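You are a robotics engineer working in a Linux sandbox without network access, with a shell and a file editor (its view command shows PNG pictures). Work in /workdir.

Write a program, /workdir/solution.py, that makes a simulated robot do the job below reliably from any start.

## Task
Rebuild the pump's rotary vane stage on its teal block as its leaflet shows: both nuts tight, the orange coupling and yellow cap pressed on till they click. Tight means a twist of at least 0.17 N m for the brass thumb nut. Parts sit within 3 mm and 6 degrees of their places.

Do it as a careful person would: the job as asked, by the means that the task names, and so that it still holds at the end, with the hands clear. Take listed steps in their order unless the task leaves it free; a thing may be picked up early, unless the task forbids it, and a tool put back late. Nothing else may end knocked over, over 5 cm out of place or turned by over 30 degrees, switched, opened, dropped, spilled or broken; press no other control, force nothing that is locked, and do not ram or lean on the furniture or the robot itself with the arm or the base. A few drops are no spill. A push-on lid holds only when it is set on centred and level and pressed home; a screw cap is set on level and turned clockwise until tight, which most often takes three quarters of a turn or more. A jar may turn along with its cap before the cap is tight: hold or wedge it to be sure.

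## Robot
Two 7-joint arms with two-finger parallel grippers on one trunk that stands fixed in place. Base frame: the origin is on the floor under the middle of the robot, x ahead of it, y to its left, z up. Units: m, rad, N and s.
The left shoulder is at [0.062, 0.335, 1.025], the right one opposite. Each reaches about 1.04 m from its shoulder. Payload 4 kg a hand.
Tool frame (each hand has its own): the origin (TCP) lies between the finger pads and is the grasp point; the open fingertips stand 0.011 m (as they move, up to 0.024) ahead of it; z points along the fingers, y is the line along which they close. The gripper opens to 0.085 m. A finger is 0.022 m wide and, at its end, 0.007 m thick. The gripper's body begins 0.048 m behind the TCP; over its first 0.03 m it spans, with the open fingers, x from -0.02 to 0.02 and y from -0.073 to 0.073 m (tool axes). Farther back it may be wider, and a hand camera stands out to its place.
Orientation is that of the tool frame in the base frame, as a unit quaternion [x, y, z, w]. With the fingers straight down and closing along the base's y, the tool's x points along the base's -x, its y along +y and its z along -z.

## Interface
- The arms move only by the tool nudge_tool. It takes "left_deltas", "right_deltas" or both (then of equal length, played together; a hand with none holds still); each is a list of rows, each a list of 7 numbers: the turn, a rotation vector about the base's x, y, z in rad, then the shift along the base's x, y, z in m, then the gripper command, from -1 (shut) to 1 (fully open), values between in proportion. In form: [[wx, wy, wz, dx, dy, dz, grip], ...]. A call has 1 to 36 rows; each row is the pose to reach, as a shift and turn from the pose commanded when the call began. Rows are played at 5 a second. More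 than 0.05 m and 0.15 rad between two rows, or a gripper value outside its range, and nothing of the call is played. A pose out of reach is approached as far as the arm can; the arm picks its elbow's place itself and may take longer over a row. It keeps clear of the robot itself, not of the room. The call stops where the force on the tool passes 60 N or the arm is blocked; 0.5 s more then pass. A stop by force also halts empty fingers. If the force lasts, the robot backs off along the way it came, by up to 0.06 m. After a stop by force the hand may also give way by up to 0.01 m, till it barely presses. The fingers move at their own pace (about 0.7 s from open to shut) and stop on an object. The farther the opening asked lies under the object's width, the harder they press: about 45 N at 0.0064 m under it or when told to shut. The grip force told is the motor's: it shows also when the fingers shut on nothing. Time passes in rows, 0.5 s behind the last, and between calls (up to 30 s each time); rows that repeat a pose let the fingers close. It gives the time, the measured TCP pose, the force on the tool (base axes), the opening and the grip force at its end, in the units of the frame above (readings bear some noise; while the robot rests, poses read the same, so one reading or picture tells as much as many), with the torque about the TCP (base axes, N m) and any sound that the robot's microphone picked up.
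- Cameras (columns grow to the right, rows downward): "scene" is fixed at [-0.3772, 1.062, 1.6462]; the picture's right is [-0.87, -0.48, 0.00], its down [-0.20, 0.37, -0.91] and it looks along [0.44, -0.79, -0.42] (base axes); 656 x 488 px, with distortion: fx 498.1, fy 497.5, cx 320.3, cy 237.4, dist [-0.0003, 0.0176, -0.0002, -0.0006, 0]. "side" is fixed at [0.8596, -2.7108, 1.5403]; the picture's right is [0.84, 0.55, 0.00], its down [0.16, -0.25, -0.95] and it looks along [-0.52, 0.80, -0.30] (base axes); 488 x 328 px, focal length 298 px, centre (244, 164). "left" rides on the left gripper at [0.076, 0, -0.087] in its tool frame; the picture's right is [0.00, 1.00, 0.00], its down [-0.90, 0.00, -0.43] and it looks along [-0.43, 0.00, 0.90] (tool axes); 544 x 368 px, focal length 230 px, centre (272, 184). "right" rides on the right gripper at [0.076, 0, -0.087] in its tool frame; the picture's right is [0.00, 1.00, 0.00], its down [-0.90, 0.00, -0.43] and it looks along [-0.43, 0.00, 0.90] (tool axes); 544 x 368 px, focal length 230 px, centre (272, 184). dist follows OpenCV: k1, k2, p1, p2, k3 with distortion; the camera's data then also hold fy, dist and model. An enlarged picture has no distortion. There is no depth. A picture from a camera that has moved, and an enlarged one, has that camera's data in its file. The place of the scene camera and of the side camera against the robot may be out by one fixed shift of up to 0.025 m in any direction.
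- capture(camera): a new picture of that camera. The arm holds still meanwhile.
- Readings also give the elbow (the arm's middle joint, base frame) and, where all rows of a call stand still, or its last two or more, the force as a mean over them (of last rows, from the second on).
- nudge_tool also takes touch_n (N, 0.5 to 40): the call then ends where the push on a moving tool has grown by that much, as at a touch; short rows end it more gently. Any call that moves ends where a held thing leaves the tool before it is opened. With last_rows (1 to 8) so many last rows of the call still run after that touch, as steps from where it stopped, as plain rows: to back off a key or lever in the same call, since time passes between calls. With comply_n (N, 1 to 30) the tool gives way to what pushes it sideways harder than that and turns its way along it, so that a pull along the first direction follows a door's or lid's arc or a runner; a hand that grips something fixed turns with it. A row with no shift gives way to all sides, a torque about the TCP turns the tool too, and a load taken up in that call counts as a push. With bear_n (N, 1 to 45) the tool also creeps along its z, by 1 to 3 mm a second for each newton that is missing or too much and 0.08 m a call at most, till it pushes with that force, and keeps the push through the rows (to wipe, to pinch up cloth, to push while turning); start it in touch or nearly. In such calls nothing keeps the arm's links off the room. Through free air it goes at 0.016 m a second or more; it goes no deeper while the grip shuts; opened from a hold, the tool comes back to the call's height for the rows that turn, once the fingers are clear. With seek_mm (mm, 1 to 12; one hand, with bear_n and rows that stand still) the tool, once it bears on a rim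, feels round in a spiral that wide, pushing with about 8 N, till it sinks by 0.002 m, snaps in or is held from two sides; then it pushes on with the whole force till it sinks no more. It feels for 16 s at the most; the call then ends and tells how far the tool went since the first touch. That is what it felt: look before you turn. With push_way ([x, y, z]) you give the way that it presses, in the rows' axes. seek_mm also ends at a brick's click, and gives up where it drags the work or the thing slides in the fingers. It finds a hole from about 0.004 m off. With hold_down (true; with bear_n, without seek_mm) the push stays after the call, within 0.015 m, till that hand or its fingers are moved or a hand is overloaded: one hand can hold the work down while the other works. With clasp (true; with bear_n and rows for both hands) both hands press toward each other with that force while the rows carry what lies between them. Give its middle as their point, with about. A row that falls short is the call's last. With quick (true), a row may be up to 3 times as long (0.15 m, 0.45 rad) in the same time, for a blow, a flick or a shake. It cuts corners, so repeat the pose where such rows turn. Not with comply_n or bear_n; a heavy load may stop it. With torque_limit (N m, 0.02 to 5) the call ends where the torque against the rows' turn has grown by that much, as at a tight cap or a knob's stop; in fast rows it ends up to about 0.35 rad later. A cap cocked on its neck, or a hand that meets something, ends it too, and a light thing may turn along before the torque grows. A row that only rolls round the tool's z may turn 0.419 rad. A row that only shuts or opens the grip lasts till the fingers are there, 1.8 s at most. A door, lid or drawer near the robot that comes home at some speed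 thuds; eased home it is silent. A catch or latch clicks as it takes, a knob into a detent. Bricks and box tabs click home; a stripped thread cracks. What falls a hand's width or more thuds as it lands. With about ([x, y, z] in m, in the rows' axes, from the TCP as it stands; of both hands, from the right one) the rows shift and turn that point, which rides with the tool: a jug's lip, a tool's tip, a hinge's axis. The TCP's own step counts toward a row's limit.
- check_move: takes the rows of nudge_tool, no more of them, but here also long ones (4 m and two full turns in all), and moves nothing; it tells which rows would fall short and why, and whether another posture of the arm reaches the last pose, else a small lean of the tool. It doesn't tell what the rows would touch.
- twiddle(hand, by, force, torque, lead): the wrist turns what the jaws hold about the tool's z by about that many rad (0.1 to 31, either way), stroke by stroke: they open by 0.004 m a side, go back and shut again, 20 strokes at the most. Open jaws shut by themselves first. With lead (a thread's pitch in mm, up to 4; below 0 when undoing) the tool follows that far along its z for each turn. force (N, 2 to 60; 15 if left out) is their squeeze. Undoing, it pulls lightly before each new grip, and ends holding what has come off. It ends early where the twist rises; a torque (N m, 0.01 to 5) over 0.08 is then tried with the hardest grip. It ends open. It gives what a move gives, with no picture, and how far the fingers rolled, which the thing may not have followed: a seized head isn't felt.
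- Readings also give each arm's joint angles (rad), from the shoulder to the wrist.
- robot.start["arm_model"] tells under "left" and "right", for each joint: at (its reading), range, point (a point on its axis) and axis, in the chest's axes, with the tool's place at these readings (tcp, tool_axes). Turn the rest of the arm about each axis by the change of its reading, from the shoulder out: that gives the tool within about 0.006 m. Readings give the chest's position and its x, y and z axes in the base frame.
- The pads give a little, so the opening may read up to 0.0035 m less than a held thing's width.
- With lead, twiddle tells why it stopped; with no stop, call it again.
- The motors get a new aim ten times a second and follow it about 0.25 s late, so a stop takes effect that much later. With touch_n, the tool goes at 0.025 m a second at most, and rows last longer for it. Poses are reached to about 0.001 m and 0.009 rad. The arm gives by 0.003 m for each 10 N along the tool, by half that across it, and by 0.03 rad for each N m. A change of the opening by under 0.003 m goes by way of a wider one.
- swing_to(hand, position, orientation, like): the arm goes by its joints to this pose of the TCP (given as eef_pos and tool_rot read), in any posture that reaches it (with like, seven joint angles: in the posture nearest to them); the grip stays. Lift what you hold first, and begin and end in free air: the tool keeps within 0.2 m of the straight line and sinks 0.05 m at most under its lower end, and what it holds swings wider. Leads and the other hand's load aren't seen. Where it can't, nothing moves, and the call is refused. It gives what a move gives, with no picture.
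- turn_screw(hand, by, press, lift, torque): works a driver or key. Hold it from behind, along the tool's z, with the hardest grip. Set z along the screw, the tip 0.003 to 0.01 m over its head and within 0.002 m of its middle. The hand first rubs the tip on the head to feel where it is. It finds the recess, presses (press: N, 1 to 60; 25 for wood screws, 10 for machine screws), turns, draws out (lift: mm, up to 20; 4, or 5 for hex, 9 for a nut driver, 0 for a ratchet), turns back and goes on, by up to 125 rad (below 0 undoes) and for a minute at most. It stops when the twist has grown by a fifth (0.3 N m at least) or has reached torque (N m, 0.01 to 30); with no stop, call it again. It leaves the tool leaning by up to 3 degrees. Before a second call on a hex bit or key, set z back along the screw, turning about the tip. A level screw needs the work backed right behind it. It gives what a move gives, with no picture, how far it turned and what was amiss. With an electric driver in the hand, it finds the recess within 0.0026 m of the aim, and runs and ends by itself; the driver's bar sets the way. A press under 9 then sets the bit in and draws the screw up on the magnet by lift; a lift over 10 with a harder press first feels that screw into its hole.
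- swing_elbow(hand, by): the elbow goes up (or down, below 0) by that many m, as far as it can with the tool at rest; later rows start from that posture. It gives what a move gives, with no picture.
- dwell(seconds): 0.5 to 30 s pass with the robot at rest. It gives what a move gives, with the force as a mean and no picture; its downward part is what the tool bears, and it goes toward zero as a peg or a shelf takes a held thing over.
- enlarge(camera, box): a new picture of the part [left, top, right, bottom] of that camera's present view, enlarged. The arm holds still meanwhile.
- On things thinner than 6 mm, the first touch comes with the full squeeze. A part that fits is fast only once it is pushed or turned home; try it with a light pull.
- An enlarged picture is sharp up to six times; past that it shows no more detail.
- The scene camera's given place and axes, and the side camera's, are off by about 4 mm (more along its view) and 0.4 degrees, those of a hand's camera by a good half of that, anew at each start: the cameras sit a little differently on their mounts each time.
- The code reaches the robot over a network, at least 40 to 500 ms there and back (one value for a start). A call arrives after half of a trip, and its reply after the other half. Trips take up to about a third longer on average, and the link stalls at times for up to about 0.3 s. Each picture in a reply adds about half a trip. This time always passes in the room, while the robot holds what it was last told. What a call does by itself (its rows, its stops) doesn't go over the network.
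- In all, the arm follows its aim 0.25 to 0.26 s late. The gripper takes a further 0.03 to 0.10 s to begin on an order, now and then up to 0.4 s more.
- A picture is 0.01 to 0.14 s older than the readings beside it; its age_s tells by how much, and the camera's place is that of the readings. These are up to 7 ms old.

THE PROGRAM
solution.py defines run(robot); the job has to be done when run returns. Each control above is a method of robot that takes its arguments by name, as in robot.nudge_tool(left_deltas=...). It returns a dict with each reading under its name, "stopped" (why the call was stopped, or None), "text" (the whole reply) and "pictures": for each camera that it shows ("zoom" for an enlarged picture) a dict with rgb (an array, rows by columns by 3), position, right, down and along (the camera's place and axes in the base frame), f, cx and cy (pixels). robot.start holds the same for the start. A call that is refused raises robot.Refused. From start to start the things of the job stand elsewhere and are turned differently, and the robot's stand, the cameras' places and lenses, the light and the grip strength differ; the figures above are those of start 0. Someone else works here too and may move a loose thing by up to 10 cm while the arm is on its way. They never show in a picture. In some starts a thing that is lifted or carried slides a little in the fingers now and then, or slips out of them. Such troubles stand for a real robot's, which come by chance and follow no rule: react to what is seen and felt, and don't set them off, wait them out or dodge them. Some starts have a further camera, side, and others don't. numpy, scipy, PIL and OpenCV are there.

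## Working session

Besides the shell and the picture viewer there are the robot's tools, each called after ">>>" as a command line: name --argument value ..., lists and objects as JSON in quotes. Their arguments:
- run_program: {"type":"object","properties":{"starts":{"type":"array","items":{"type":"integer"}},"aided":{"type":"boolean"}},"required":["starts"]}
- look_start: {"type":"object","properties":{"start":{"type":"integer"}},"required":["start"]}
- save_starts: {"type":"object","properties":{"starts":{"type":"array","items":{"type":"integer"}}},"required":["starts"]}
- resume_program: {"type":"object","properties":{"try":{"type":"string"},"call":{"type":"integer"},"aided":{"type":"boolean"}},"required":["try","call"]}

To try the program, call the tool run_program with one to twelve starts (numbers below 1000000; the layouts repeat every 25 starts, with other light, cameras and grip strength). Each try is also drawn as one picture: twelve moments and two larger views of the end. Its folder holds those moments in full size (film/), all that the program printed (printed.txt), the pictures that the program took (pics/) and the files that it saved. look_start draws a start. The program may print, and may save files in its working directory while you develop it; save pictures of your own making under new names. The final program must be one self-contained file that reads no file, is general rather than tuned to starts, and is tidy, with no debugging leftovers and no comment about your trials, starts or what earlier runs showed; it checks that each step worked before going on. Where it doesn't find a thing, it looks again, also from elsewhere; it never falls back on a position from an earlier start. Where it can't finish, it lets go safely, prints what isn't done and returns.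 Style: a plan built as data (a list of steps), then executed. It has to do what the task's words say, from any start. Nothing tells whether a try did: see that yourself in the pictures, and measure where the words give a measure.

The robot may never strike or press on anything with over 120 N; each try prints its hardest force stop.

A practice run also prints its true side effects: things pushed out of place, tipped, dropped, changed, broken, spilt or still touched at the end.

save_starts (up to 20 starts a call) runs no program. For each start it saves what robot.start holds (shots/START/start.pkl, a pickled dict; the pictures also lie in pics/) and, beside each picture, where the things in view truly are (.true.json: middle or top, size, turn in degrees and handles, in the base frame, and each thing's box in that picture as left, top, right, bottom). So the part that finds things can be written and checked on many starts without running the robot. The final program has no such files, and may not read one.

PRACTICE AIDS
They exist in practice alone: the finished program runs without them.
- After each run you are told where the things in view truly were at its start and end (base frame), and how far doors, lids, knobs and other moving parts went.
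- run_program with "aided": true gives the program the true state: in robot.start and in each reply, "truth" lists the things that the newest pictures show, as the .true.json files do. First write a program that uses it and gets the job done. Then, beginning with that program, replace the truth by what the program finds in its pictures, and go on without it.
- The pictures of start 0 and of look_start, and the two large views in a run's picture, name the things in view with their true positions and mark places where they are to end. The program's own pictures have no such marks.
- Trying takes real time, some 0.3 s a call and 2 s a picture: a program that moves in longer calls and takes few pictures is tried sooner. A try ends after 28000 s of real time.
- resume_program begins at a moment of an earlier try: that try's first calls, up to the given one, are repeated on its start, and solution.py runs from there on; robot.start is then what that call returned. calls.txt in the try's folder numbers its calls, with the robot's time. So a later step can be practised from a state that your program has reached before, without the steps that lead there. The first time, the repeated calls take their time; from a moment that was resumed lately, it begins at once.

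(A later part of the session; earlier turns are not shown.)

```bash
cd /workdir && cat src/40_arm.py src/70_plan.py
```

```text
# ---------------------------------------------------------------------------- moving

UPPER_ARM, FOREARM, WRIST_TO_TCP = 0.4208, 0.3144, 0.3095
LONGEST_SPAN, SHORTEST_SPAN, MOST_TWIST, MOST_BEND = 0.731, 0.28, 145 * DEG, 110 * DEG
HANDS_APART = 0.27
EASY_POSTURE = (-0.61, 0.08, 0.0, 1.75, 0.0, 1.31, 0.0)     # the elbow up, and every joint far from its ends
FINGERS_DOWN = frame(turn=(np.pi, 0, 0))


class Blocked(Trouble):
    """An arm did not get to the end of a motion."""


def pointing(heading, lean=0.0):
    """Fingers down with the camera on the side of heading, the fingertips leant that way."""
    return yawed(heading) @ frame(turn=(0, -lean, 0)) @ FINGERS_DOWN


def heading_of(pose):
    return bearing(pose[:3, 1]) + np.pi / 2


def forearm_to(wrist):
    """The forearm's direction when the wrist is there, seen from the shoulder, and the elbow is up."""
    out, span = unit(wrist), np.clip(length(wrist), SHORTEST_SPAN, LONGEST_SPAN)
    along = (UPPER_ARM ** 2 - FOREARM ** 2 + span ** 2) / (2 * span)
    return ((span - along) * out - np.sqrt(UPPER_ARM ** 2 - along ** 2) * unit(UP - out[2] * out)) / FOREARM


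class Arm:
    """One arm with its gripper and camera.

    Poses are those that the camera's pictures tell; the arm's own readings are shifted to agree
    with them. The joints come to rest in small steps, so aim averages over nearby resting poses.
    """

    def __init__(self, robot, side):
        self.robot, self.side, self.reply = robot, side, robot.start
        self.sign = 1 if side == "left" else -1
        joints = robot.start["arm_model"][side]["point"]
        self.shoulder = np.array(robot.start["chest position"]) + (*joints[0][:2], joints[1][2])
        away = self.sign * 35 * DEG
        self.home = frame(self.shoulder + (0.34 * np.cos(away), 0.34 * np.sin(away), 0.03)) @ pointing(away)
        self.lens = robot.start["pictures"][side]
        self.mount, self.calibrated, self.parked = CAMERA, False, False
        self.bias, self.opening, self.clicks = np.zeros(3), WIDEST, 0
        self.load, self.hold = None, None       # the thing that it holds, and its pose in the tool frame
        self.aim, self.rests = self.pose, 1

    def reading(self, name):
        return np.array(self.reply[f"{self.side}_{name}"], float)

    @property
    def pose(self):
        return frame(self.reading("eef_pos") + self.bias, Rotation.from_quat(self.reading("tool_rot")).as_rotvec())

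    @property
    def width(self):
        return float(np.clip(self.reading("width"), 0, WIDEST))

    @property
    def force(self):
        return self.reading("contact_force")

    @property
    def contorted(self):
        """The hand is empty and the shoulder or wrist is bent the other way round, which leaves a joint little room."""
        joints = self.reading("joint angles")
        return not self.load and (min(joints[1], joints[5]) < -15 * DEG or abs(joints[2]) > 130 * DEG)

    # -- what it can reach

    def to_wrist(self, pose):
        return pose[:3, 3] - WRIST_TO_TCP * pose[:3, 2] - self.shoulder

    def twist(self, pose):
        """The hand's heading against the arm's; the last joint is in mid range at 0."""
        return wrap(heading_of(pose) - bearing(self.to_wrist(pose)))

    def strain(self, pose):
        """How awkward this pose is with the elbow up: about 0 when easy, infinite out of reach."""
        wrist = self.to_wrist(pose)
        span, twist = np.sqrt(wrist @ wrist), abs(self.twist(pose))
        if not (np.hypot(*wrist[:2]) > SHORTEST_SPAN and span < LONGEST_SPAN and twist < MOST_TWIST):
            return np.inf
        if length(pose[:2, 3] - self.home[:2, 3] * (1, -1)) < HANDS_APART:
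            return np.inf
        forearm, level = forearm_to(wrist), unit(wrist * (1, 1, 0))
        under = forearm[2] * level - (forearm @ level) * UP
        if forearm @ pose[:3, 2] < np.cos(MOST_BEND) or under @ pose[:3, 2] < 0.15:
            return np.inf
        stretch = max(0, 15 * (span - 0.69), 200 * (span - 0.72), 15 * (0.4 - span))
        return 0.3 * (twist / MOST_TWIST) ** 2 + (twist / MOST_TWIST) ** 8 + stretch

    def effort(self, pose):
        """The strain of coming down to this pose from a little above it; leaning inward adds to it."""
        inward = max(0, -pose[:2, 2] @ unit(pose[:2, 3] - self.shoulder[:2]))
        return max(self.strain(pose), self.strain(raised(pose, 0.055))) + 2 * inward ** 2

    def drawn_in(self, pose):
        """The pose, leant outward and shifted level by as much as it takes to bring it into reach."""
        wrist = self.to_wrist(pose)
        excess = max(0, np.arccos(np.clip(forearm_to(wrist) @ pose[:3, 2], -1, 1)) - MOST_BEND)
        pose = about(pose[:3, 3], turn=0.6 * excess * unit(np.cross(wrist, UP))) @ pose
        wrist = self.to_wrist(pose)
        out, most = length(wrist[:2]), np.sqrt(max(LONGEST_SPAN ** 2 - wrist[2] ** 2, 0.1))
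        return frame(wrist * (1, 1, 0) * (np.clip(out, SHORTEST_SPAN - 0.02, most) / out - 1)) @ pose

    def hang(self, *poses):
        """How far the hand and its load reach below the TCP in these poses and between them."""
        corners = [piece.corners for piece in hand_pieces(0)]
        corners += [carry(self.hold, self.load.kind.shape.corners)] if self.load else []
        return max((np.vstack(corners) @ -pose[2, :3]).max() for pose in (FINGERS_DOWN, *poses))

    # -- motions

    def call(self, control, **arguments):
        try:
            self.reply = getattr(self.robot, control)(**arguments)
        except self.robot.Refused as refusal:
            raise Trouble(f"the {self.side} arm refused {control}: {refusal}") from refusal
        self.clicks += any(sound in str(self.reply.get("heard")) for sound in ("snap", "click"))
        if self.load:
            self.load.pose = self.pose @ self.hold
            if self.width < 2 * MM or "left the tool" in str(self.reply["stopped"]):
                load, self.load = self.load, None
                self.rebase()
                raise Gone(load, "has slipped out of the fingers")
        return self.reply

    def play(self, poses, free=True, **options):
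        """Runs through these poses in one call; tells whether it got to the end."""
        start, goal, grip = self.aim, poses[-1], 2 * self.opening / WIDEST - 1
        rows = [[*map(float, (*turn_between(start, pose), *(pose - start)[:3, 3], grip))] for pose in poses]
        reply = self.call("nudge_tool", **{f"{self.side}_deltas": rows}, **options)
        if "out of reach" in reply["text"]:
            self.rebase()
            raise Blocked(f"the {self.side} arm fell short of a pose")
        way = (goal - start)[:3, 3]
        if reply["stopped"] and "row's line" in reply["text"] and length(way) > 0:
            self.aim = frame(unit(way) * (unit(way) @ (self.pose - goal)[:3, 3])) @ goal
        elif reply["stopped"] or "bear_n" in options or "comply_n" in options:
            self.rebase()
        else:
            self.aim = goal
            if free:
                far = length(way) > 0.06 or length(turn_between(start, goal)) > 0.15
                self.rests = 1 if far else min(self.rests + 1, 5)
                self.aim = about(goal[:3, 3], (self.pose - goal)[:3, 3] / self.rests,
                                 turn_between(goal, self.pose) / min(self.rests, 2)) @ goal
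        return not reply["stopped"]

    def rebase(self):
        self.aim, self.rests = self.pose, 1

    def line(self, goal, stride):
        """Poses straight from the present aim to goal, at most stride apart."""
        start = self.aim
        way, turn = (goal - start)[:3, 3], turn_between(start, goal)
        count = int(np.clip(np.ceil(max(length(way) / stride, length(turn) / 0.08)), 1, 36))
        return [about(start[:3, 3], way * k / count, turn * k / count) @ start for k in range(1, count + 1)]

    def follow(self, poses, free):
        if not self.play(poses, free):
            raise Blocked(f"the {self.side} hand was stopped: {self.reply['stopped']}")

    def shift(self, goal, stride=0.015, free=True):
        self.follow(self.line(goal, stride), free)

    def feel(self, goal, force, stride=0.002):
        """Goes straight toward goal till the push grows by force; tells whether it got there."""
        return self.play(self.line(goal, stride), False, touch_n=force)

    def swing(self, start, goal, twist):
        """Close poses from start to goal that turn the way the last joint allows and stay in reach."""
        sweep = wrap(bearing(self.to_wrist(goal)) - bearing(self.to_wrist(start))) + self.twist(goal) - twist
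        lean = turn_between(start, yawed(-sweep) @ goal)
        poses = []
        for share in np.linspace(0, 1, 241)[1:]:
            pose = yawed(sweep * share) @ frame(turn=lean * share) @ start
            pose[:3, 3] = start[:3, 3] + share * (goal - start)[:3, 3]
            poses.append(self.drawn_in(pose))
        return poses

    def travel(self, goal, height, stride=0.04):
        """Goes up to at least this height of the TCP, across, and down to goal; if stopped, it goes back."""
        start = self.aim
        joint = -self.sign * self.reading("joint angles")[6]
        twist = joint + wrap(self.twist(start) - joint)
        over = [raised(pose, max(0, height - pose[2, 3])) for pose in (start, goal)]
        legs = [self.swing(start, over[0], self.twist(start)), self.swing(*over, twist),
                self.swing(over[1], goal, self.twist(goal))]
        rows = [start]
        for leg in legs:
            gaps = [max(length((b - a)[:3, 3]) / stride, np.linalg.norm((b - a)[:3, :3]) / 0.19)
                    for a, b in zip([rows[-1]] + leg, leg)]
            way = np.cumsum(gaps)
            if way[-1] > 0.02:
                pace = np.cumsum([0.4] + [1] * int(way[-1] + 0.1) + [0.4, 0.15])
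                rows += [leg[min(k, len(leg) - 1)] for k in np.searchsorted(way, pace / pace[-1] * way[-1])]
        rows, self.parked = [start] + rows[1:-1] + [goal], False
        for first in range(1, len(rows), 22):
            try:
                self.follow(rows[first:first + 22], first + 22 >= len(rows))
            except Blocked:
                passed = int(np.argmin([np.linalg.norm(row - self.pose) for row in rows]))
                self.play(self.line(rows[max(passed - 1, 0)], 0.02) + rows[:passed][::-1][:5])
                raise
            self.rests = 0 if first + 22 < len(rows) else self.rests

    def unwind(self):
        """Goes home by the joints, into the easy posture."""
        rise = (self.home - self.aim)[2, 3]
        if rise > 0.06:
            self.shift(self.drawn_in(raised(self.aim, rise)), 0.03)
        self.call("swing_to", hand=self.side, position=self.home[:3, 3].tolist(),
                  orientation=Rotation.from_matrix(self.home[:3, :3]).as_quat().tolist(), like=list(EASY_POSTURE))
        self.rebase()
        self.parked = not self.reply["stopped"]

    def grip(self, opening):
        self.opening = float(np.clip(opening, 0, WIDEST))
        self.play([self.aim], False)

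    # -- pictures

    def view(self, points=None):
        """A picture, enlarged to hold these points if any are given."""
        if points is None:
            picture = self.robot.capture(camera=self.side)["pictures"][self.side]
        else:
            seen = carry(inverse(self.pose @ self.mount), points)
            size = np.array(self.lens["rgb"].shape[1::-1])
            pixels = seen[:, :2] / np.maximum(seen[:, 2:], 0.01) * self.lens["f"] + size / 2
            low, high = np.clip(pixels.min(0), 0, size), np.clip(pixels.max(0), 0, size)
            half = size / 2 * np.clip(((high - low) / size).max(), 0.2, 1)
            middle = np.clip((low + high) / 2, half, size - half)
            box = [int(round(edge)) for edge in (*(middle - half), *(middle + half))]
            picture = self.robot.enlarge(camera=self.side, box=box)["pictures"]["zoom"]
        view = View(picture, self)
        self.bias = view.tool[:3, 3] - self.reading("eef_pos")
        if self.load:
            self.load.pose = view.tool @ self.hold
        return view

    def close_up(self, things, margin):
        corners = np.vstack([thing.corners for thing in things])
        return self.view(np.vstack([corners + (x, y, 0) for x in (-margin, margin) for y in (-margin, margin)]))

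    def vantage(self, point, distance, twist=0.0, sight=0.0, lean=0.0):
        """A pose that has point this far from the camera, sight off the tool's axis toward the
        fingers. The hand leans outward by lean, or by as much more as it needs to get there."""
        away = bearing(point - self.shoulder)
        for more in np.r_[0:50:5, -5:-30:-5] * DEG:
            pose = yawed(away) @ frame(turn=(0, -lean - more, 0)) @ pointing(twist)
            ahead = CAMERA[:3, 3] + distance * np.array([-np.sin(sight), 0, np.cos(sight)])
            pose[:3, 3] = point - pose[:3, :3] @ ahead
            if self.strain(pose) < 1.5:
                return pose
        return None


# ---------------------------------------------------------------------------- the plan

@dataclass
class Step:
    words: str
    kind: Kind
    base: Kind              # the thing against which its seat is given
    seat: tuple             # mm
    entry: float            # mm above the seat at which the part first meets its guide
    short: float = 0.0      # mm above the seat at which the setting-on ends
    offset: float = 0.0     # mm along x by which it keeps off the seat till it is in its guide
    slides_home: bool = False   # once in its guide, it goes home by its own weight
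    fasten: Callable = None


PLAN = [
    Step("stator over the studs", STATOR, BLOCK, (0, 0, 24), entry=45),
    Step("rotor into the stator", ROTOR, BLOCK, (0, SHAFT, 12), entry=41),
    Step("first vane into its slot", VANE, ROTOR, (13.2, 0, 12), entry=28, short=13, offset=1.3, slides_home=True),
    Step("second vane into its slot", VANE, ROTOR, (-13.2, 0, 12), entry=28, short=13, offset=-1.3, slides_home=True),
    Step("cover on, red dot to red dot", COVER, BLOCK, (0, 0, 52), entry=32),
    Step("first nut on and tight", NUT, BLOCK, (STUD, 0, 60), entry=9, short=6, fasten=Fitter.screw_tight),
    Step("second nut on and tight", NUT, BLOCK, (-STUD, 0, 60), entry=9, short=6, fasten=Fitter.screw_tight),
    Step("coupling pressed on the shaft", COUPLING, BLOCK, (0, SHAFT, 73), entry=11, short=5,
         fasten=Fitter.press_till_click),
    Step("strainer into IN", STRAINER, BLOCK, (-PORT, 0, 8), entry=16, slides_home=True),
    Step("poppet into OUT", POPPET, BLOCK, (PORT, 0, 26), entry=11, short=1, slides_home=True),
    Step("cap pressed on over the poppet", CAP, BLOCK, (PORT, 0, 24), entry=24, short=1,
         fasten=Fitter.press_till_click),
]


def run(robot):
    fitter, remaining = Fitter(robot, PLAN), list(PLAN)
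    try:
        fitter.prepare()
        while remaining:
            fitter.perform(remaining[0])
            print(f"Done: {remaining.pop(0).words}")
    except Exception as trouble:
        print(f"Gave up: {trouble!r}")
        print("Not done: " + "; ".join(step.words for step in remaining))
        fitter.let_go()
    for arm in fitter.bench.arms:
        with suppress(Trouble):
            fitter.bench.park(arm)
```

```bash
cd /workdir && sed -n 1,330p src/60_fitter.py
```

```text
# ---------------------------------------------------------------------------- handling things

TRIES = 9
PITCH = 1.0                                         # mm, of the studs
LEAST_TORQUE, MOST_TORQUE = 0.19, 0.25              # N m, for the thumb nuts
TORQUE_PER_SQUEEZE = 0.0092                         # N m per N: what the pads pass on to a nut without slipping
LEANS = np.array([0, 8, -8, 16, -16, 24, -24, 32, -32, 40]) * DEG
FALLEN = 20 * DEG                                   # a thing that is tilted by more counts as fallen
SPARE_TO_TAKE, SPARE_TO_LEAVE = 0.014, 0.008        # how much wider than the thing the fingers open
# How far (mm) the fingertips reach past the point that they pinch and stand beside it, the firmest first.
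BITES = ((9, 0), (6, 0), (3, 0), (3, 5), (3, -5), (1.5, 7), (1.5, -7), (0.5, 9.5), (0.5, -9.5))


@dataclass
class Grasp:
    tool: np.ndarray        # the tool's pose in the thing's frame
    width: float
    cost: float
    spare: float = SPARE_TO_TAKE

    @property
    def opening(self):
        return self.width + self.spare


def proper_grasps(thing):
    """Ways to hold a thing from above such that the fingers stay clear of where it is to sit."""
    kind = thing.kind
    for turn, lean, side, higher in product(np.arange(0, 360, 180 if kind.sided else 15) * DEG, LEANS,
                                            (-1, 1) if kind.aside else (0,), (0, 1.5)):
        tool = pointing(turn, lean)
        off = side * kind.aside if kind.aside else 8 * np.sin(lean)
        rise = (5 if kind.aside else 11) * abs(np.sin(lean)) + higher
        tip = carry(yawed(turn, (0, kind.hub, kind.floor)), (off, 0, rise)) * MM
        tool[:3, 3] = tip - fingertip(kind.width * MM) * tool[:3, 2]
        cant = abs((thing.pose @ tool)[2, 1])
        if cant < 0.7 and from_above([thing.pose], tool):
            yield Grasp(tool, kind.width * MM, abs(lean) * (2 if lean > 0 else 3) + 2 * cant + 0.6 * higher)


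def plumb_grasps(thing):
    """The proper grasps along the thing's axis, with which it can be turned on the spot."""
    return [grasp for grasp in proper_grasps(thing) if grasp.cost < 0.1]


def pinches(thing):
    """Points at which a thing can be pinched, each with the line along which to close."""
    kind, axes = thing.kind, thing.pose[:3, :3].T
    for height in kind.waists:
        point = carry(thing.pose, height * MM * UP)
        if kind.sided or kind is COVER:
            yield from ((point, axis) for axis in axes[:2] if abs(axis[2]) < 0.7)
        elif abs(axes[2, 2]) < 0.95:
            yield point, unit(np.cross(UP, axes[2]))
        else:
            yield from ((point, pose[:3, 1]) for pose in alike(thing.pose, 30 * DEG)[:6])
    if abs(axes[2, 2]) < 0.6:
        above = thing.corners[:, 2].max() - thing.middle[2]
        for rise in {max(0, above - depth) for depth in (0.013, 0.003)}:
            yield thing.middle + rise * unit(UP - axes[2, 2] * axes[2]), axes[2]


def flanks(points, margin):
    """The least and the most y of the points that the pads would meet; z is 0 at the fingertips."""
    between = points[(abs(points[:, 0]) < PAD / 2 + margin) & (points[:, 2] < margin), 1]
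    return np.array([between.min(initial=1.0), between.max(initial=-1.0)])


def makeshift_grasps(thing):
    """Ways to hold a fallen or hemmed-in thing, so that it can be turned upright or brought into the open."""
    cloud = carry(thing.pose, np.vstack([piece.cloud(1.5 * MM) for piece in thing.kind.shape.pieces]))
    leans = np.array([0, 20, -20, 35, -30, -38, 45, 52, 60]) * DEG
    for (point, line), sign, lean, (rank, (past, beside)) in product(pinches(thing), (1, -1), leans, enumerate(BITES)):
        across = unit(np.cross(UP, sign * line))
        tips = frame(point)
        tips[:3, :3] = np.column_stack([across, sign * line, np.cross(across, sign * line)])
        tips = tips @ frame(turn=(0, lean, 0)) @ frame((beside * MM, 0, past * MM))
        points = carry(inverse(tips), cloud)
        surely, perhaps = flanks(points, -0.4 * MM), flanks(points, 1.2 * MM)
        width = surely[1] - surely[0]
        if 0 < width < WIDEST - SPARE_TO_TAKE and abs(perhaps - surely).max() < MM:
            tool = tips @ frame((0, surely.mean(), -fingertip(width)))
            yield Grasp(inverse(thing.pose) @ tool, width, 0.35 * rank + lean ** 2)


def wall_grasps():
    """Ways to hold the stator with one finger in its bore, for when there is no room on one side of it."""
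    inner, outer = np.sqrt(STATOR.shape.bore ** 2 - (PAD / 2) ** 2), STATOR.width / 2 * MM
    for turn, side, lean in product(np.array([0, 15, -15, 180, 195, 165]) * DEG, (1, -1), LEANS[:5]):
        tool = frame((0, side * (inner + outer) / 2, 20 * MM)) @ pointing(0, lean)
        yield Grasp(yawed(turn) @ tool @ frame((8 * MM - fingertip(outer - inner)) * UP), outer - inner,
                    4 * abs(lean) + abs(np.sin(turn)))


def all_grasps(thing, makeshift):
    """The proper grasps and, if asked, the others; each also with the fingers opened less, for narrow places."""
    grasps, handicap = list(proper_grasps(thing)), 1.5 * (tilt_of(thing.pose) <= FALLEN)
    if makeshift:
        others = chain(makeshift_grasps(thing), wall_grasps() if thing.kind is STATOR and handicap else ())
        grasps += [replace(grasp, cost=grasp.cost + handicap) for grasp in others]
    return grasps + [replace(grasp, cost=grasp.cost + 0.9, spare=SPARE_TO_LEAVE) for grasp in grasps]


def from_above(poses, tool):
    """Tells whether the fingers point downward when the thing that they hold so is in these poses."""
    return bool(poses) and (poses[0] @ tool)[2, 2] < -0.45


def backed(tool, distance):
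    """The tool's pose, taken as steeply upward as the pads can go past what lies between them."""
    return frame(distance * unit(UP - tool[2, 1] * tool[:3, 1])) @ tool


def edge_on(arm):
    """A vane that is held by its faces shows the camera too little to be measured."""
    return arm.load.kind is VANE and arm.width < 8 * MM


def centred(kind, hold):
    """A vane lies flat between the pads, which is surer than what the picture tells of it."""
    if kind is VANE:
        middle, face = carry(hold, kind.shape.middle), hold[:3, abs(hold[1, :3]).argmax()]
        return about(middle, (0, -middle[1], 0), np.cross(face, (0, np.sign(face[1]), 0))) @ hold
    return hold


class Fitter:
    """Carries out the steps of a plan."""

    def __init__(self, robot, plan):
        self.kinds = [step.kind for step in plan]
        self.bench = Bench(robot, self.kinds)
        self.misses = []        # the tool's poses in grasps that failed

    def prepare(self):
        bench = self.bench
        bench.find_block()
        with suppress(Trouble):
            bench.calibrate(bench.nearest_arms(bench.block.middle)[0])
        with suppress(Trouble):
            for kind in bench.survey([STAND] + self.kinds):
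                print(f"Not seen so far: {kind.name}")

    # -- choosing how

    def best_goal(self, arm, hold, width, goals, short, gap, limit=np.inf):
        """Of these poses for a thing held so, the cost of the one that suits the arm best, and that one."""
        back = inverse(hold)
        if not from_above(goals, back):
            return limit, None
        tools = [raised(goal @ back, short + 2 * MM) for goal in goals]
        strains = [arm.effort(tool) for tool in tools]
        best = limit, None
        for k in np.argsort(strains):
            if strains[k] >= best[0]:
                break
            room = gap(tools[k], width)
            room = min(room, gap(tools[k], width + SPARE_TO_LEAVE)) if room > MM else room
            if room > MM:
                cost = strains[k] + max(0, 1 - room / (3.5 * MM)) + self.bench.risk(tools[k], width)
                best = min(best, (cost, goals[k]), key=lambda pair: pair[0])
        return best

    def times_missed(self, tool):
        return sum(length((tool - miss)[:3, 3]) < 0.015 and length(turn_between(tool, miss)) < 0.5 for miss in self.misses)

    def choose(self, thing, grasps, goals, short, most_risk=np.inf):
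        """The arm and grasp that serve best to bring the thing to one of goals(arm), or None."""
        gap = self.bench.clearance(thing)
        wanted = {arm: goals(arm) for arm in self.bench.arms}
        options = [(grasp.cost + 0.15 * arm.parked + 0.1 * (not arm.calibrated) + arm.effort(thing.pose @ grasp.tool),
                    arm, grasp) for grasp in grasps for arm in wanted if from_above(wanted[arm], grasp.tool)]
        least, choice = np.inf, None
        for cost, arm, grasp in sorted(options, key=lambda option: option[0]):
            if cost >= least:
                break
            tool = thing.pose @ grasp.tool
            room = gap(tool, grasp.opening) + MM
            room = min(room, gap(tool, grasp.width) + MM) if room > 1.5 * MM else room
            if room > 1.5 * MM:
                risk = self.bench.risk(tool, grasp.opening) + self.times_missed(tool)
                if risk > most_risk:
                    continue
                cost += max(0, 1 - room / (5 * MM)) + risk
                more, goal = self.best_goal(arm, inverse(grasp.tool), grasp.width, wanted[arm], short, gap, least - cost)
                if goal is not None:
                    least, choice = cost + more, (arm, grasp)
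        return choice

    # -- taking and leaving

    def take(self, thing, arm, grasp):
        """Closes the fingers on the thing where it lies."""
        bench = self.bench
        bench.calibrate(arm)
        arm.opening, tool = grasp.opening, thing.pose @ grasp.tool
        hover = thing.corners[:, 2].max() - tool[2, 3] + 0.036
        self.misses.append(tool)
        try:
            bench.go_over(arm, backed(tool, hover))
        except Trouble as trouble:
            raise Gone(thing, f"cannot be reached: {trouble}") from trouble
        for reach, span, enough, height in ((0.009, 8, FAIR_FIT, hover), (0.003, 4, WEAK_FIT, hover - 0.008)):
            was = replace(thing)
            if not bench.refit(arm, [thing], reach, span * DEG, WEAK_FIT if thing.lying else enough):
                raise Gone(thing, "does not show where it was")
            tool = about(was.middle, thing.middle - was.middle, turn_between(was.pose, thing.pose) * UP) @ tool
            if not bench.risk(tool, arm.opening):
                arm.shift(backed(tool, height))
            elif not arm.feel(backed(tool, height), 5, 0.005):
                raise Gone(thing, "cannot be reached: the hand touched something beside it")
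        if not arm.feel(tool, 5, 0.005):
            if (arm.pose - tool)[2, 3] > 2.5 * MM:
                raise Gone(thing, "cannot be reached: the open fingers touched something")
            arm.shift(raised(arm.aim, MM), free=False)
        arm.grip(0)
        found = arm.width
        if not -3.5 * MM < found - grasp.width < 2 * MM:
            arm.grip(max(grasp.opening, found + SPARE_TO_LEAVE))
            raise Gone(thing, f"is not between the fingers, which shut to {found / MM:.0f} mm")
        self.misses.pop()
        view = arm.close_up([thing], 0.006)
        arm.load = thing
        if not edge_on(arm):
            bench.move([thing], fit_level([thing], view, bench.known(thing), 0.002, 3 * DEG).motion)
        arm.hold = centred(thing.kind, inverse(view.tool) @ thing.pose)

    def check_hold(self, arm):
        """Measures how the load sits in the fingers; tells whether that is as it was.

        That it has slid down or swung round is believed only if the picture clearly says so; the
        fewer of its edges show, the clearer that has to be.
        """
        if edge_on(arm):
            return True
        thing, before = arm.load, arm.hold
        view, others = arm.close_up([thing], 0.01), self.bench.known(thing)
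        axes, doubt = view.tool[:3, :3], 8 / max(len(view.edges([thing], others)[0]), 1)
        slack = np.array([0.4 * MM, 0.3 * MM, 0.3 * MM, 0.005, 0.01, 0.03 if thing.kind.period else 0])

        def rated(motion, handicap):
            fit = refine(moved([thing], motion), [view], others, np.eye(4), slack, axes, (5, 3, 2, 2))
            return Fit(fit.motion @ motion, fit.quality - handicap)

        fits = [rated(np.eye(4), 0)]
        if fits[0].quality < 0.95 - doubt:
            spun = search([thing], view, others, MM, spins(4 * DEG if thing.kind.period else 0, 0.5 * DEG))
            swung = search([thing], view, others, 0.008, np.outer(np.arange(-24, 25, 3) * DEG, axes[:, 1]), axes.T[::2])
            fits += [rated(spun, 0.02 + doubt), rated(swung, 0.12 + 2 * doubt)]
            fits += [rated(frame(-slide * MM * UP), 0.04 + doubt) for slide in range(-5, 22, 2)]
        fit = max(fits, key=lambda fit: fit.quality)
        if fit.quality < WEAK_FIT - doubt:
            raise Trouble(f"the {thing.kind.name} does not show in the fingers as it should")
        arm.hold = centred(thing.kind, inverse(view.tool) @ fit.motion @ thing.pose)
        corners = thing.kind.shape.corners
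        return length(carry(arm.hold, corners) - carry(before, corners)).max() < 1.5 * MM

    def lift(self, arm, height):
        """Draws the load straight up, but does not pull on what is stuck."""
        goal = arm.drawn_in(raised(arm.aim, height))
        if not any(arm.feel(goal, 12, 0.005) for _ in range(3)):
            raise Trouble(f"the {arm.load.kind.name} does not come up")

    def lower(self, arm, goal, short):
        """Lowers the load toward goal, till it is short of it or sticks; gives the height that is left."""
        tool, left = goal @ inverse(arm.hold), np.inf
        for force in (5, 7, 9, 9, 9, 9):
            arrived = arm.feel(raised(tool, short - MM), force, 0.003)
            before, left = left, (arm.pose - tool)[2, 3] - short
            if arrived or left < 1.2 * MM or before - left < 0.4 * MM:
                break
        if left > 2.2 * MM and self.check_hold(arm):
            arm.play([arm.aim] * 2, False, bear_n=10, seek_mm=3, push_way=[0, 0, -1])
            left = (arm.pose - tool)[2, 3] - short
        return left

    def centre(self, arm, place):
        """Nudges the load sideways till it is right over its place or touches something."""
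        for share in (1, 0.7, 0.7, 0.5):
            way = (place - arm.load.pose)[:3, 3] * (1, 1, 0)
            if length(way) < 0.45 * MM or not arm.feel(frame(share * way) @ arm.aim, 3, 0.5 * MM):
                return

    def release(self, arm, lengthwise=False):
        arm.load = None
        arm.grip(arm.width + SPARE_TO_LEAVE)
        arm.shift(arm.drawn_in(arm.aim @ frame(-0.045 * UP) if lengthwise else backed(arm.aim, 0.045)), 0.01)

    def on_table(self, thing, fall, arm):
        """Poses in which the thing may be put down; if it is to lie, so that the hand gets at it from its top."""
        poses = self.bench.free_places(thing, fall, arm)
        if fall in (UPRIGHT, ON_HEAD) or thing.kind in (STATOR, COVER):
            return poses
        return [pose for pose in poses if arm.strain(frame(pose[:3, 3]) @ pointing(bearing(-pose[:, 2]), 55 * DEG)) < 1]

    def set_down(self, arm):
        """Puts the load on the table, as near to upright as the hand allows."""
        bench, thing = self.bench, arm.load
        for fall in thing.kind.landings:
            _, goal = self.best_goal(arm, arm.hold, arm.width, self.on_table(thing, fall, arm), 2 * MM,
                                     bench.clearance(thing))
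            if goal is not None:
                break
        else:
            raise Trouble(f"there is no place to put the {thing.kind.name} down")
        bench.go_over(arm, goal @ inverse(arm.hold))
        for height in (0.015, -0.003):
            with suppress(Trouble):
                self.check_hold(arm)
            if not arm.feel(raised(goal @ inverse(arm.hold), height), 4, 0.004 if height > 0 else 0.002):
                break
        self.release(arm, fall != UPRIGHT)
        thing.pose = goal
        if fall != UPRIGHT:
            thing.last_seen = thing.middle
            bench.examine(thing)

    def drag_clear(self, thing):
        """Slides a thing that cannot be pinched toward open table, with the shut fingertips on top of it."""
        bench, corners = self.bench, thing.corners
        gap, way = bench.clearance(thing), bench.way_out(thing)
        top = corners[corners[:, 2] > corners[:, 2].max() - MM].mean(0)
        for share, lean, turn, arm in product((0, 0.15, 0.3), LEANS, range(0, 360, 15), bench.nearest_arms(top)):
            tool = frame(top + share * way) @ pointing(turn * DEG, lean) @ frame(-fingertip(0) * UP)
            if all(arm.effort(pose) < 1 and gap(pose, 0) > MM for pose in (tool, frame(way) @ tool)):
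                bench.calibrate(arm)
                arm.opening = 0.0
                bench.go_over(arm, raised(tool, 0.03))
                arm.feel(raised(tool, -2 * MM), 3, 0.003)
```

```bash
cd /workdir && sed -n 330,610p src/60_fitter.py; cat dev/off.py dev/pp.py dev/fm.py
```

```text
                arm.feel(raised(tool, -2 * MM), 3, 0.003)
                if (arm.pose - tool)[2, 3] < 4 * MM:
                    arm.play(arm.line(frame(way) @ arm.aim, 0.002), False, bear_n=3, push_way=[0, 0, -1])
                arm.shift(arm.drawn_in(raised(arm.aim, 0.05)))
                return

    def let_go(self):
        """After trouble, puts down what a hand still holds."""
        for arm in self.bench.arms:
            try:
                if arm.load:
                    self.lift(arm, max(0.005, self.bench.table + HEADROOM - arm.load.corners[:, 2].min()))
                    self.set_down(arm)
            except Trouble as trouble:
                print(f"  {trouble}")
                with suppress(Trouble):
                    if arm.load:
                        arm.feel(raised(arm.aim, self.bench.table - arm.load.corners[:, 2].min()), 4, 0.005)
                        arm.load.lose()
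                        self.release(arm)

    # -- fastening

    def screw_tight(self, arm, place):
        """Runs the held nut down its stud till the twist is reached; tells whether it was."""
        if tilt_of(arm.pose @ FINGERS_DOWN) > 1.5 * DEG or length(arm.hold[:2, 3]) > 2 * MM:
            return False
        torque = min(MOST_TORQUE, TORQUE_PER_SQUEEZE * float(arm.reading("gripper_force")))
        height, arm.load = (arm.load.pose - place)[2, 3], None
        for _ in range(8):
            reply = arm.call("twiddle", hand=arm.side, by=25, force=20, torque=max(torque, LEAST_TORQUE), lead=PITCH)
            height -= reply["fingers rolled"] / (2 * np.pi) * PITCH * MM
            if reply["stopped"] and height > 3 * MM:
                print("  the nut binds before it is down; it is turned back")
                reply = arm.call("twiddle", hand=arm.side, by=-2 * np.pi, force=20, lead=-PITCH) | {"stopped": None}
                height += PITCH * MM
            arm.rebase()
            if reply["stopped"]:
                return "torque asked" in reply["stopped"]
            torque -= 0.012 * (height < 0)
            arm.grip(NUT.width * MM + SPARE_TO_LEAVE)
            over = place[:3, 3] + (max(height, 0) + NUT.floor * MM + fingertip(NUT.width * MM)) * UP
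            arm.shift(frame(over) @ pointing(heading_of(arm.aim)))
        return False

    def press_till_click(self, arm, place):
        """Presses the held part down, harder and harder, till it is heard to click; tells whether it was."""
        for force in (13, 17, 21):
            if not arm.clicks:
                arm.play([arm.aim] * 8, False, bear_n=force, push_way=[float(part) for part in -place[:3, 2]])
        return arm.clicks > 0

    def turn_rotor(self, *angles):
        """Turns the fitted rotor by its shaft to these angles against the studs' line; gives the one that shows then."""
        bench, rotor = self.bench, self.bench.fitted(ROTOR)
        rest = rotor.pose

        def shown():
            return wrap(bearing(rotor.pose[:, 0]) - bearing(bench.block.pose[:, 0]), np.pi)

        choice = self.choose(rotor, plumb_grasps(rotor), lambda arm: [rest @ yawed(angles[0])], 0.0)
        if choice is None:
            raise Trouble("no hand gets at the rotor's shaft")
        arm = choice[0]
        try:
            self.take(rotor, *choice)
            goals = [about(rotor.middle, turn=(angle - shown()) * UP) @ arm.aim for angle in angles]
        finally:
            arm.load, rotor.pose = None, rest
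        for goal in goals:
            arm.play(arm.line(goal, MM), False, torque_limit=0.2)
        self.release(arm)
        bench.refit(arm, [rotor], 4 * MM, 30 * DEG)
        return shown()

    def wipe_in(self, vane):
        """Turns the vane toward the narrow side of the bore and back, so that the wall pushes it into its slot.

        Vanes lag behind in their slots, so the rotor ends a little past the studs' line.
        """
        side = np.sign(carry(inverse(self.bench.block.pose), vane.middle)[0])
        end = -2 * DEG * side
        angle = self.turn_rotor(55 * DEG * side, end)
        for _ in range(3):
            if abs(angle - end) > 2 * DEG:
                angle = self.turn_rotor(end)

    # -- one step

    def place_of(self, step):
        return self.bench.fitted(step.base).pose @ seat(*step.seat)

    def ways_in(self, step):
        """Poses in which the part may be set on, and how far short of them it may be let go, the best first."""
        place, kind = self.place_of(step) @ seat(step.offset, 0, 0), step.kind
        yield alike(place, kind.period), step.short * MM
        if step.slides_home:
            yield alike(place, kind.period), (step.entry - 5) * MM
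        if kind is ROTOR:
            yield alike(place, 0), 0.0

    def locate(self, kind):
        """A loose thing of this kind; those whose places are not known are looked for."""
        bench = self.bench
        loose = bench.loose(kind)
        if any(thing.pose is None for thing in loose):
            for thing in loose:
                if thing.pose is None and thing.last_seen is None:
                    thing.last_seen = bench.block.middle
            bench.survey([kind] * len(loose))
        found = [thing for thing in loose if thing.pose is not None]
        if not found:
            raise Trouble(f"no {kind.name} shows from anywhere")
        return min(found, key=lambda thing: length(thing.middle - bench.block.middle))

    def next_move(self, step, thing):
        """How to take the part: the arm, the grasp, and whether it can go in like that or has to be put down."""
        kind, tilt = thing.kind, tilt_of(thing.pose)
        grasps = lru_cache(partial(all_grasps, thing))
        direct = [(lambda arm, goals=goals: goals, short, True) for goals, short in self.ways_in(step)]
        upright, *lying = [(partial(self.on_table, thing, fall), 0.0, False) for fall in kind.landings]
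        stands_first = tilt > 30 * DEG and kind not in (ROTOR, POPPET)
        moves = ([upright] + direct if stands_first else direct + [upright]) + lying
        for most_risk, (goals, short, goes_in) in product((1.1, np.inf), moves):
            choice = self.choose(thing, grasps(tilt > FALLEN or not goes_in), goals, short, most_risk)
            if choice:
                return *choice, goes_in
        return None

    def fetch(self, step):
        """Takes a part up in a way that lets it be fitted; gives the arm that holds it."""
        thing = self.locate(step.kind)
        for _ in range(5):
            move = self.next_move(step, thing)
            if move is None:
                self.drag_clear(thing)
                raise Gone(thing, "lay where no hand could pinch it")
            arm, grasp, goes_in = move
            self.take(thing, arm, grasp)
            self.lift(arm, 0.022)
            if goes_in:
                return arm
            self.set_down(arm)
            thing = self.locate(step.kind) if thing.pose is None else thing
        raise Gone(thing, "cannot be taken in a way that lets it go in")

    def line_up(self, arm, step):
        """Brings the load just over its place; gives the pose it is to have there and how far short to stop."""
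        bench, entry = self.bench, step.entry * MM
        for _ in range(5):
            for goals, short in self.ways_in(step):
                _, goal = self.best_goal(arm, arm.hold, arm.width, goals, short + MM, bench.clearance(arm.load))
                if goal is not None:
                    break
            else:
                break
            turn = inverse(self.place_of(step)) @ goal
            if length((goal @ inverse(arm.hold) - arm.aim)[:2, 3]) > 0.01 or length(turn_between(arm.load.pose, goal)) > 0.6:
                bench.go_over(arm, raised(goal @ inverse(arm.hold), entry + 0.02))
            if not self.check_hold(arm) or not bench.check_block(arm):
                continue
            arm.shift(raised(self.place_of(step) @ turn @ inverse(arm.hold), entry + 0.016))
            if not bench.check_block(arm):
                continue
            goal = self.place_of(step) @ turn
            for height in (0.009, 0.004):
                arm.shift(raised(goal @ inverse(arm.hold), entry + height))
            if self.check_hold(arm):
                arm.shift(raised(goal @ inverse(arm.hold), entry + 0.002))
                return goal, short
        raise Trouble(f"the {step.kind.name} cannot be lined up with its place as it is held")

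    def insert(self, arm, step):
        """Sets the load on its place; if it sticks on the way, it is drawn out and lined up anew."""
        for _ in range(3):
            goal, short = self.line_up(arm, step)
            left = self.lower(arm, goal, short)
            if left < 2.2 * MM:
                if step.offset:
                    self.centre(arm, self.place_of(step))
                return
            print(f"  the {step.kind.name} stopped {left / MM:.0f} mm short")
            self.lift(arm, max(0, step.entry * MM - short - left) + 0.012)
        raise Trouble(f"the {step.kind.name} does not go in")

    def sighting(self, arm, step, others):
        """The pose against its place in which the step's part shows there, or None if it does not."""
        kind, place = step.kind, self.place_of(step)
        ghosts = [Thing(kind, raised(place, height * MM)) for height in np.arange(0, step.entry + 2, 3)]
        view, merits = arm.close_up(ghosts, 0.005), []
        if kind is VANE:
            ghosts = [Thing(kind, ghost.pose @ seat(x, 0, 0)) for ghost in ghosts for x in np.linspace(-4, 4, 21)]
            merits = coverage(ghosts, view, others)
            return inverse(place) @ ghosts[merits.argmax()].pose if merits.max() >= WEAK_FIT else None
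        turns = spins(90 * DEG if kind is ROTOR else 0, 4 * DEG)
        slack = np.array([0.4 * MM, 0.4 * MM, 2 * MM, 0.01, 0.01, 0.5 if kind.period else 0])
        for ghost in ghosts:
            motion = search([ghost], view, others, MM, turns, 0.4 * place[:3, :2].T)
            fit = refine([ghost], [view], others, motion, slack, place[:3, :3], (4, 3, 2, 2))
            ghost.pose = fit.motion @ ghost.pose
            merits.append(fit.quality * tint(ghost, view, others))
            if merits[-1] > 0.88:
                break
        return inverse(place) @ ghosts[np.argmax(merits)].pose if max(merits) >= FAIR_FIT else None

    def inspect(self, arm, step, thing):
        """Looks at the step's place, from up to three sides; tells whether the part sits right.

        The thing gets the pose in which it shows there, or none if it is not there at all.
        """
        bench, kind, offs = self.bench, step.kind, []
        limits = np.array([3, 3, 5 if kind is VANE else 2.5]) * MM
        arms = [arm] if arm else bench.nearest_arms(bench.block.middle)
        thing.pose = self.place_of(step)
        for looker in islice(chain([arm] if arm and kind is not VANE else [], bench.tour(thing, arms)), 3 if arm else 2):
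            bench.check_block(looker)
            off = self.sighting(looker, step, bench.known(thing))
            if off is not None:
                turn = wrap(bearing(off[:, 0]), kind.period) if kind.period else 0.0
                if (abs(off[:3, 3]) < limits).all() and max(tilt_of(off), abs(turn)) < 3 * DEG:
                    thing.pose = self.place_of(step) @ yawed(turn, (*off[:2, 3], 0))
                    return True
                offs.append(off)
                if len(offs) == 2:
                    break
        thing.pose = self.place_of(step) @ offs[-1] if offs else None
        return False

    def finish(self, arm, step, thing):
        """Goes over a part till it is seen to sit right and has been fastened; tells whether it is there at all."""
        kind, fastened = step.kind, not step.fasten
        for _ in range(4):
            if arm:
                fastened = not step.fasten or step.fasten(self, arm, self.place_of(step))
                thing.last_seen = thing.middle
                self.release(arm)
            if self.inspect(arm, step, thing) and fastened:
                thing.fitted = True
                return True
            if thing.pose is None:
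                return False
            place = self.place_of(step)
            if kind is VANE and (thing.pose - place)[2, 3] < 5 * MM:
                self.wipe_in(thing)
                arm = None
                continue
            goal = min(alike(place, kind.period or DEG), key=lambda pose: np.linalg.norm(pose - thing.pose))
            grasps = plumb_grasps(thing) if kind is NUT else list(proper_grasps(thing))
            choice = self.choose(thing, grasps, lambda arm: [goal], step.short * MM)
            if choice is None:
                break
            arm = choice[0]
            self.take(thing, *choice)
            if kind.period or (thing.pose - place)[2, 3] > (step.short + 2) * MM:
                self.lower(arm, goal, step.short * MM)
        if arm and arm.load:
            self.release(arm)
        raise Trouble(f"the {kind.name} is on its place, but " + ("does not sit right" if fastened else "is not fastened"))

    def perform(self, step):
        bench = self.bench
        for arm in bench.arms:
            arm.clicks = 0
        for _ in range(TRIES):
            try:
                near = [thing for thing in bench.loose(step.kind) if thing.may_be_at(self.place_of(step))]
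                if near and self.finish(None, step, near[0]):
                    return
                arm = self.fetch(step)
                self.insert(arm, step)
                if self.finish(arm, step, arm.load):
                    return
                print(f"  the {step.kind.name} does not show on its place")
            except Trouble as trouble:
                print(f"  {trouble}")
                self.let_go()
        raise Trouble(f"{TRIES} tries did not do it")

import sys,glob,pickle,json; sys.path.insert(0,'/workdir/dev')
from logs import *
import types
M=types.ModuleType('sol'); sys.modules['sol']=M
exec(compile(''.join(open(f).read() for f in sorted(glob.glob('/workdir/src/*.py'))),'/workdir/dev/_all.py','exec'),M.__dict__)
open('/workdir/dev/_all.py','w').write(''.join(open(f).read() for f in sorted(glob.glob('/workdir/src/*.py'))))
globals().update({k:v for k,v in M.__dict__.items() if not k.startswith('__')})
NAMES={'pump block':BLOCK,'pump stator':STATOR,'slotted rotor':ROTOR,'pump vane':VANE,'stator cover':COVER,'inlet strainer':STRAINER,'exhaust poppet':POPPET,'brass thumb nut':NUT,'drive coupling':COUPLING,'exhaust cap':CAP,'rotor stand':STAND}
class Fake:
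    def __init__(s,start): s.start=start
def start(s): return pickle.load(open(f'/workdir/shots/{s}/start.pkl','rb'))
def truths(s):
    from lay import things
    return [Thing(NAMES[t['name']],yawed(t['yaw']*DEG,(*t['centre'][:2],t['foot_top_z'][0]))) for t in things(s) if t['name'] in NAMES]
class Past:
    """a logged run; at(n) gives the fitter and view as they were at picture n"""
    def __init__(s,run):
        s.L=load('/workdir/runs/'+run)
        p=f'/workdir/runs/{run}/snaps.pkl'
        if os.path.exists(p):
            s.S={}; f=open(p,'rb')
            while True:
                try: n,v=pickle.load(f); s.S[n]=v
                except Exception: break
            c=None
            for v in s.S.values(): c=v['clutter']=c if v['clutter'] is None else v['clutter']
        else: s.S=pickle.load(open(f'/workdir/dev/tmp/{run}/snaps.pkl','rb'))
    def at(s,n):
        S=s.S[n]; f=Fitter(Fake(s.L[0][3]|{'pictures':{k:v|{'rgb':cv2.imdecode(v['png'],1)} for k,v in s.L[0][3]['pictures'].items()}}),PLAN); b=f.bench
        for t,(name,t_pose,fitted,last) in zip(b.things,S['things']):
            assert t.kind.name==name; t.pose,t.fitted,t.last_seen=t_pose,fitted,last
        b.table,b.clutter,b.ground=S['table'],S['clutter'],S['ground']
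        arm=b.arms[S['side']=='right']; arm.mount=S['mount']; arm.hold=S['hold']; arm.load=None if S['load'] is None else b.things[S['load']]
        for a in b.arms: a.reply=[e[3] for e in s.L[:n] if 'left_eef_pos' in e[3]][-1]; a.rebase(); a.calibrated=True
        view=View(pic(0,s.L[n]),arm); arm.view=lambda *a: view
        return f,arm,view
class PicArm:
    mount=CAMERA; width=0.04; load=None
def picview(run,n,width=0.04):
    f=glob.glob(f'/workdir/runs/{run}/pics/{n:03d}_*.png')[0]; a=PicArm(); a.width=width
    return View(json.load(open(f[:-3]+'json'))|{'rgb':cv2.imread(f)[:,:,::-1]},a)
def overlay(v,things,label=''):
    im=np.clip(v.rgb*1.3,0,255).astype(np.uint8).copy()
    for u in v.edges(things,[])[1]: cv2.circle(im,tuple(int(c) for c in np.round(u)),0,(0,255,0),-1)
    cv2.putText(im,label,(5,20),0,0.6,(255,0,255),2); return cv2.resize(im[:,:,::-1],(544,368))
def montage(ims,cols=3):
    while len(ims)%cols: ims.append(ims[0]*0)
    cv2.imwrite('/workdir/dev/m.png',np.vstack([np.hstack(ims[i:i+cols]) for i in range(0,len(ims),cols)]))
# montage of raw pics: pp.py COLS folder n,n,...
import sys,glob,cv2,numpy as np
cols=int(sys.argv[1]); ims=[]
for n in sys.argv[3].split(','):
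    f=glob.glob(f'/workdir/runs/{sys.argv[2]}/pics/{int(n):03d}_*.png')[0]
    im=cv2.resize(cv2.imread(f),(408,276) if cols>3 else (544,368)); cv2.putText(im,n,(5,20),0,0.7,(255,0,255),2); ims.append(im)
while len(ims)%cols: ims.append(ims[0]*0)
cv2.imwrite('/workdir/dev/m.png',np.vstack([np.hstack(ims[i:i+cols]) for i in range(0,len(ims),cols)]))
import sys,glob,cv2,numpy as np,os
# fm.py cols folder:1,2,3 folder:4,5
nc=int(sys.argv[1]); w=min(544,1632//nc); ims=[]
for a in sys.argv[2:]:
    d,idx=a.split(':'); L=None
    for i in map(int,idx.split(',')):
        f=f'/workdir/runs/{d}/fit_{i:03d}.jpg'
        if i>0 and os.path.exists(f): im=cv2.imread(f)
        else:
            from logs import *
            L=L or load(f'/workdir/runs/{d}'); i=next(k for k in range(abs(i),len(L)) if L[k][3].get('pictures') and L[k][1] in ('capture','enlarge')); im=pic(0,L[abs(i)])['rgb'][:,:,::-1].copy(); cv2.putText(im,f'c{abs(i)}',(5,20),0,0.6,(255,0,255),2)
        ims.append(cv2.resize(im,(w,w*368//544),interpolation=cv2.INTER_AREA))
while len(ims)%nc: ims.append(ims[0]*0)
cv2.imwrite('/workdir/dev/m.png',np.vstack([np.hstack(ims[i:i+nc]) for i in range(0,len(ims),nc)]))
```

```bash
cd /workdir && head -30 runs/040_start91/printed.txt; python3 dev/pp.py 3 040_start91 0,7,9,10,25,28
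```

```text
(no output)
```

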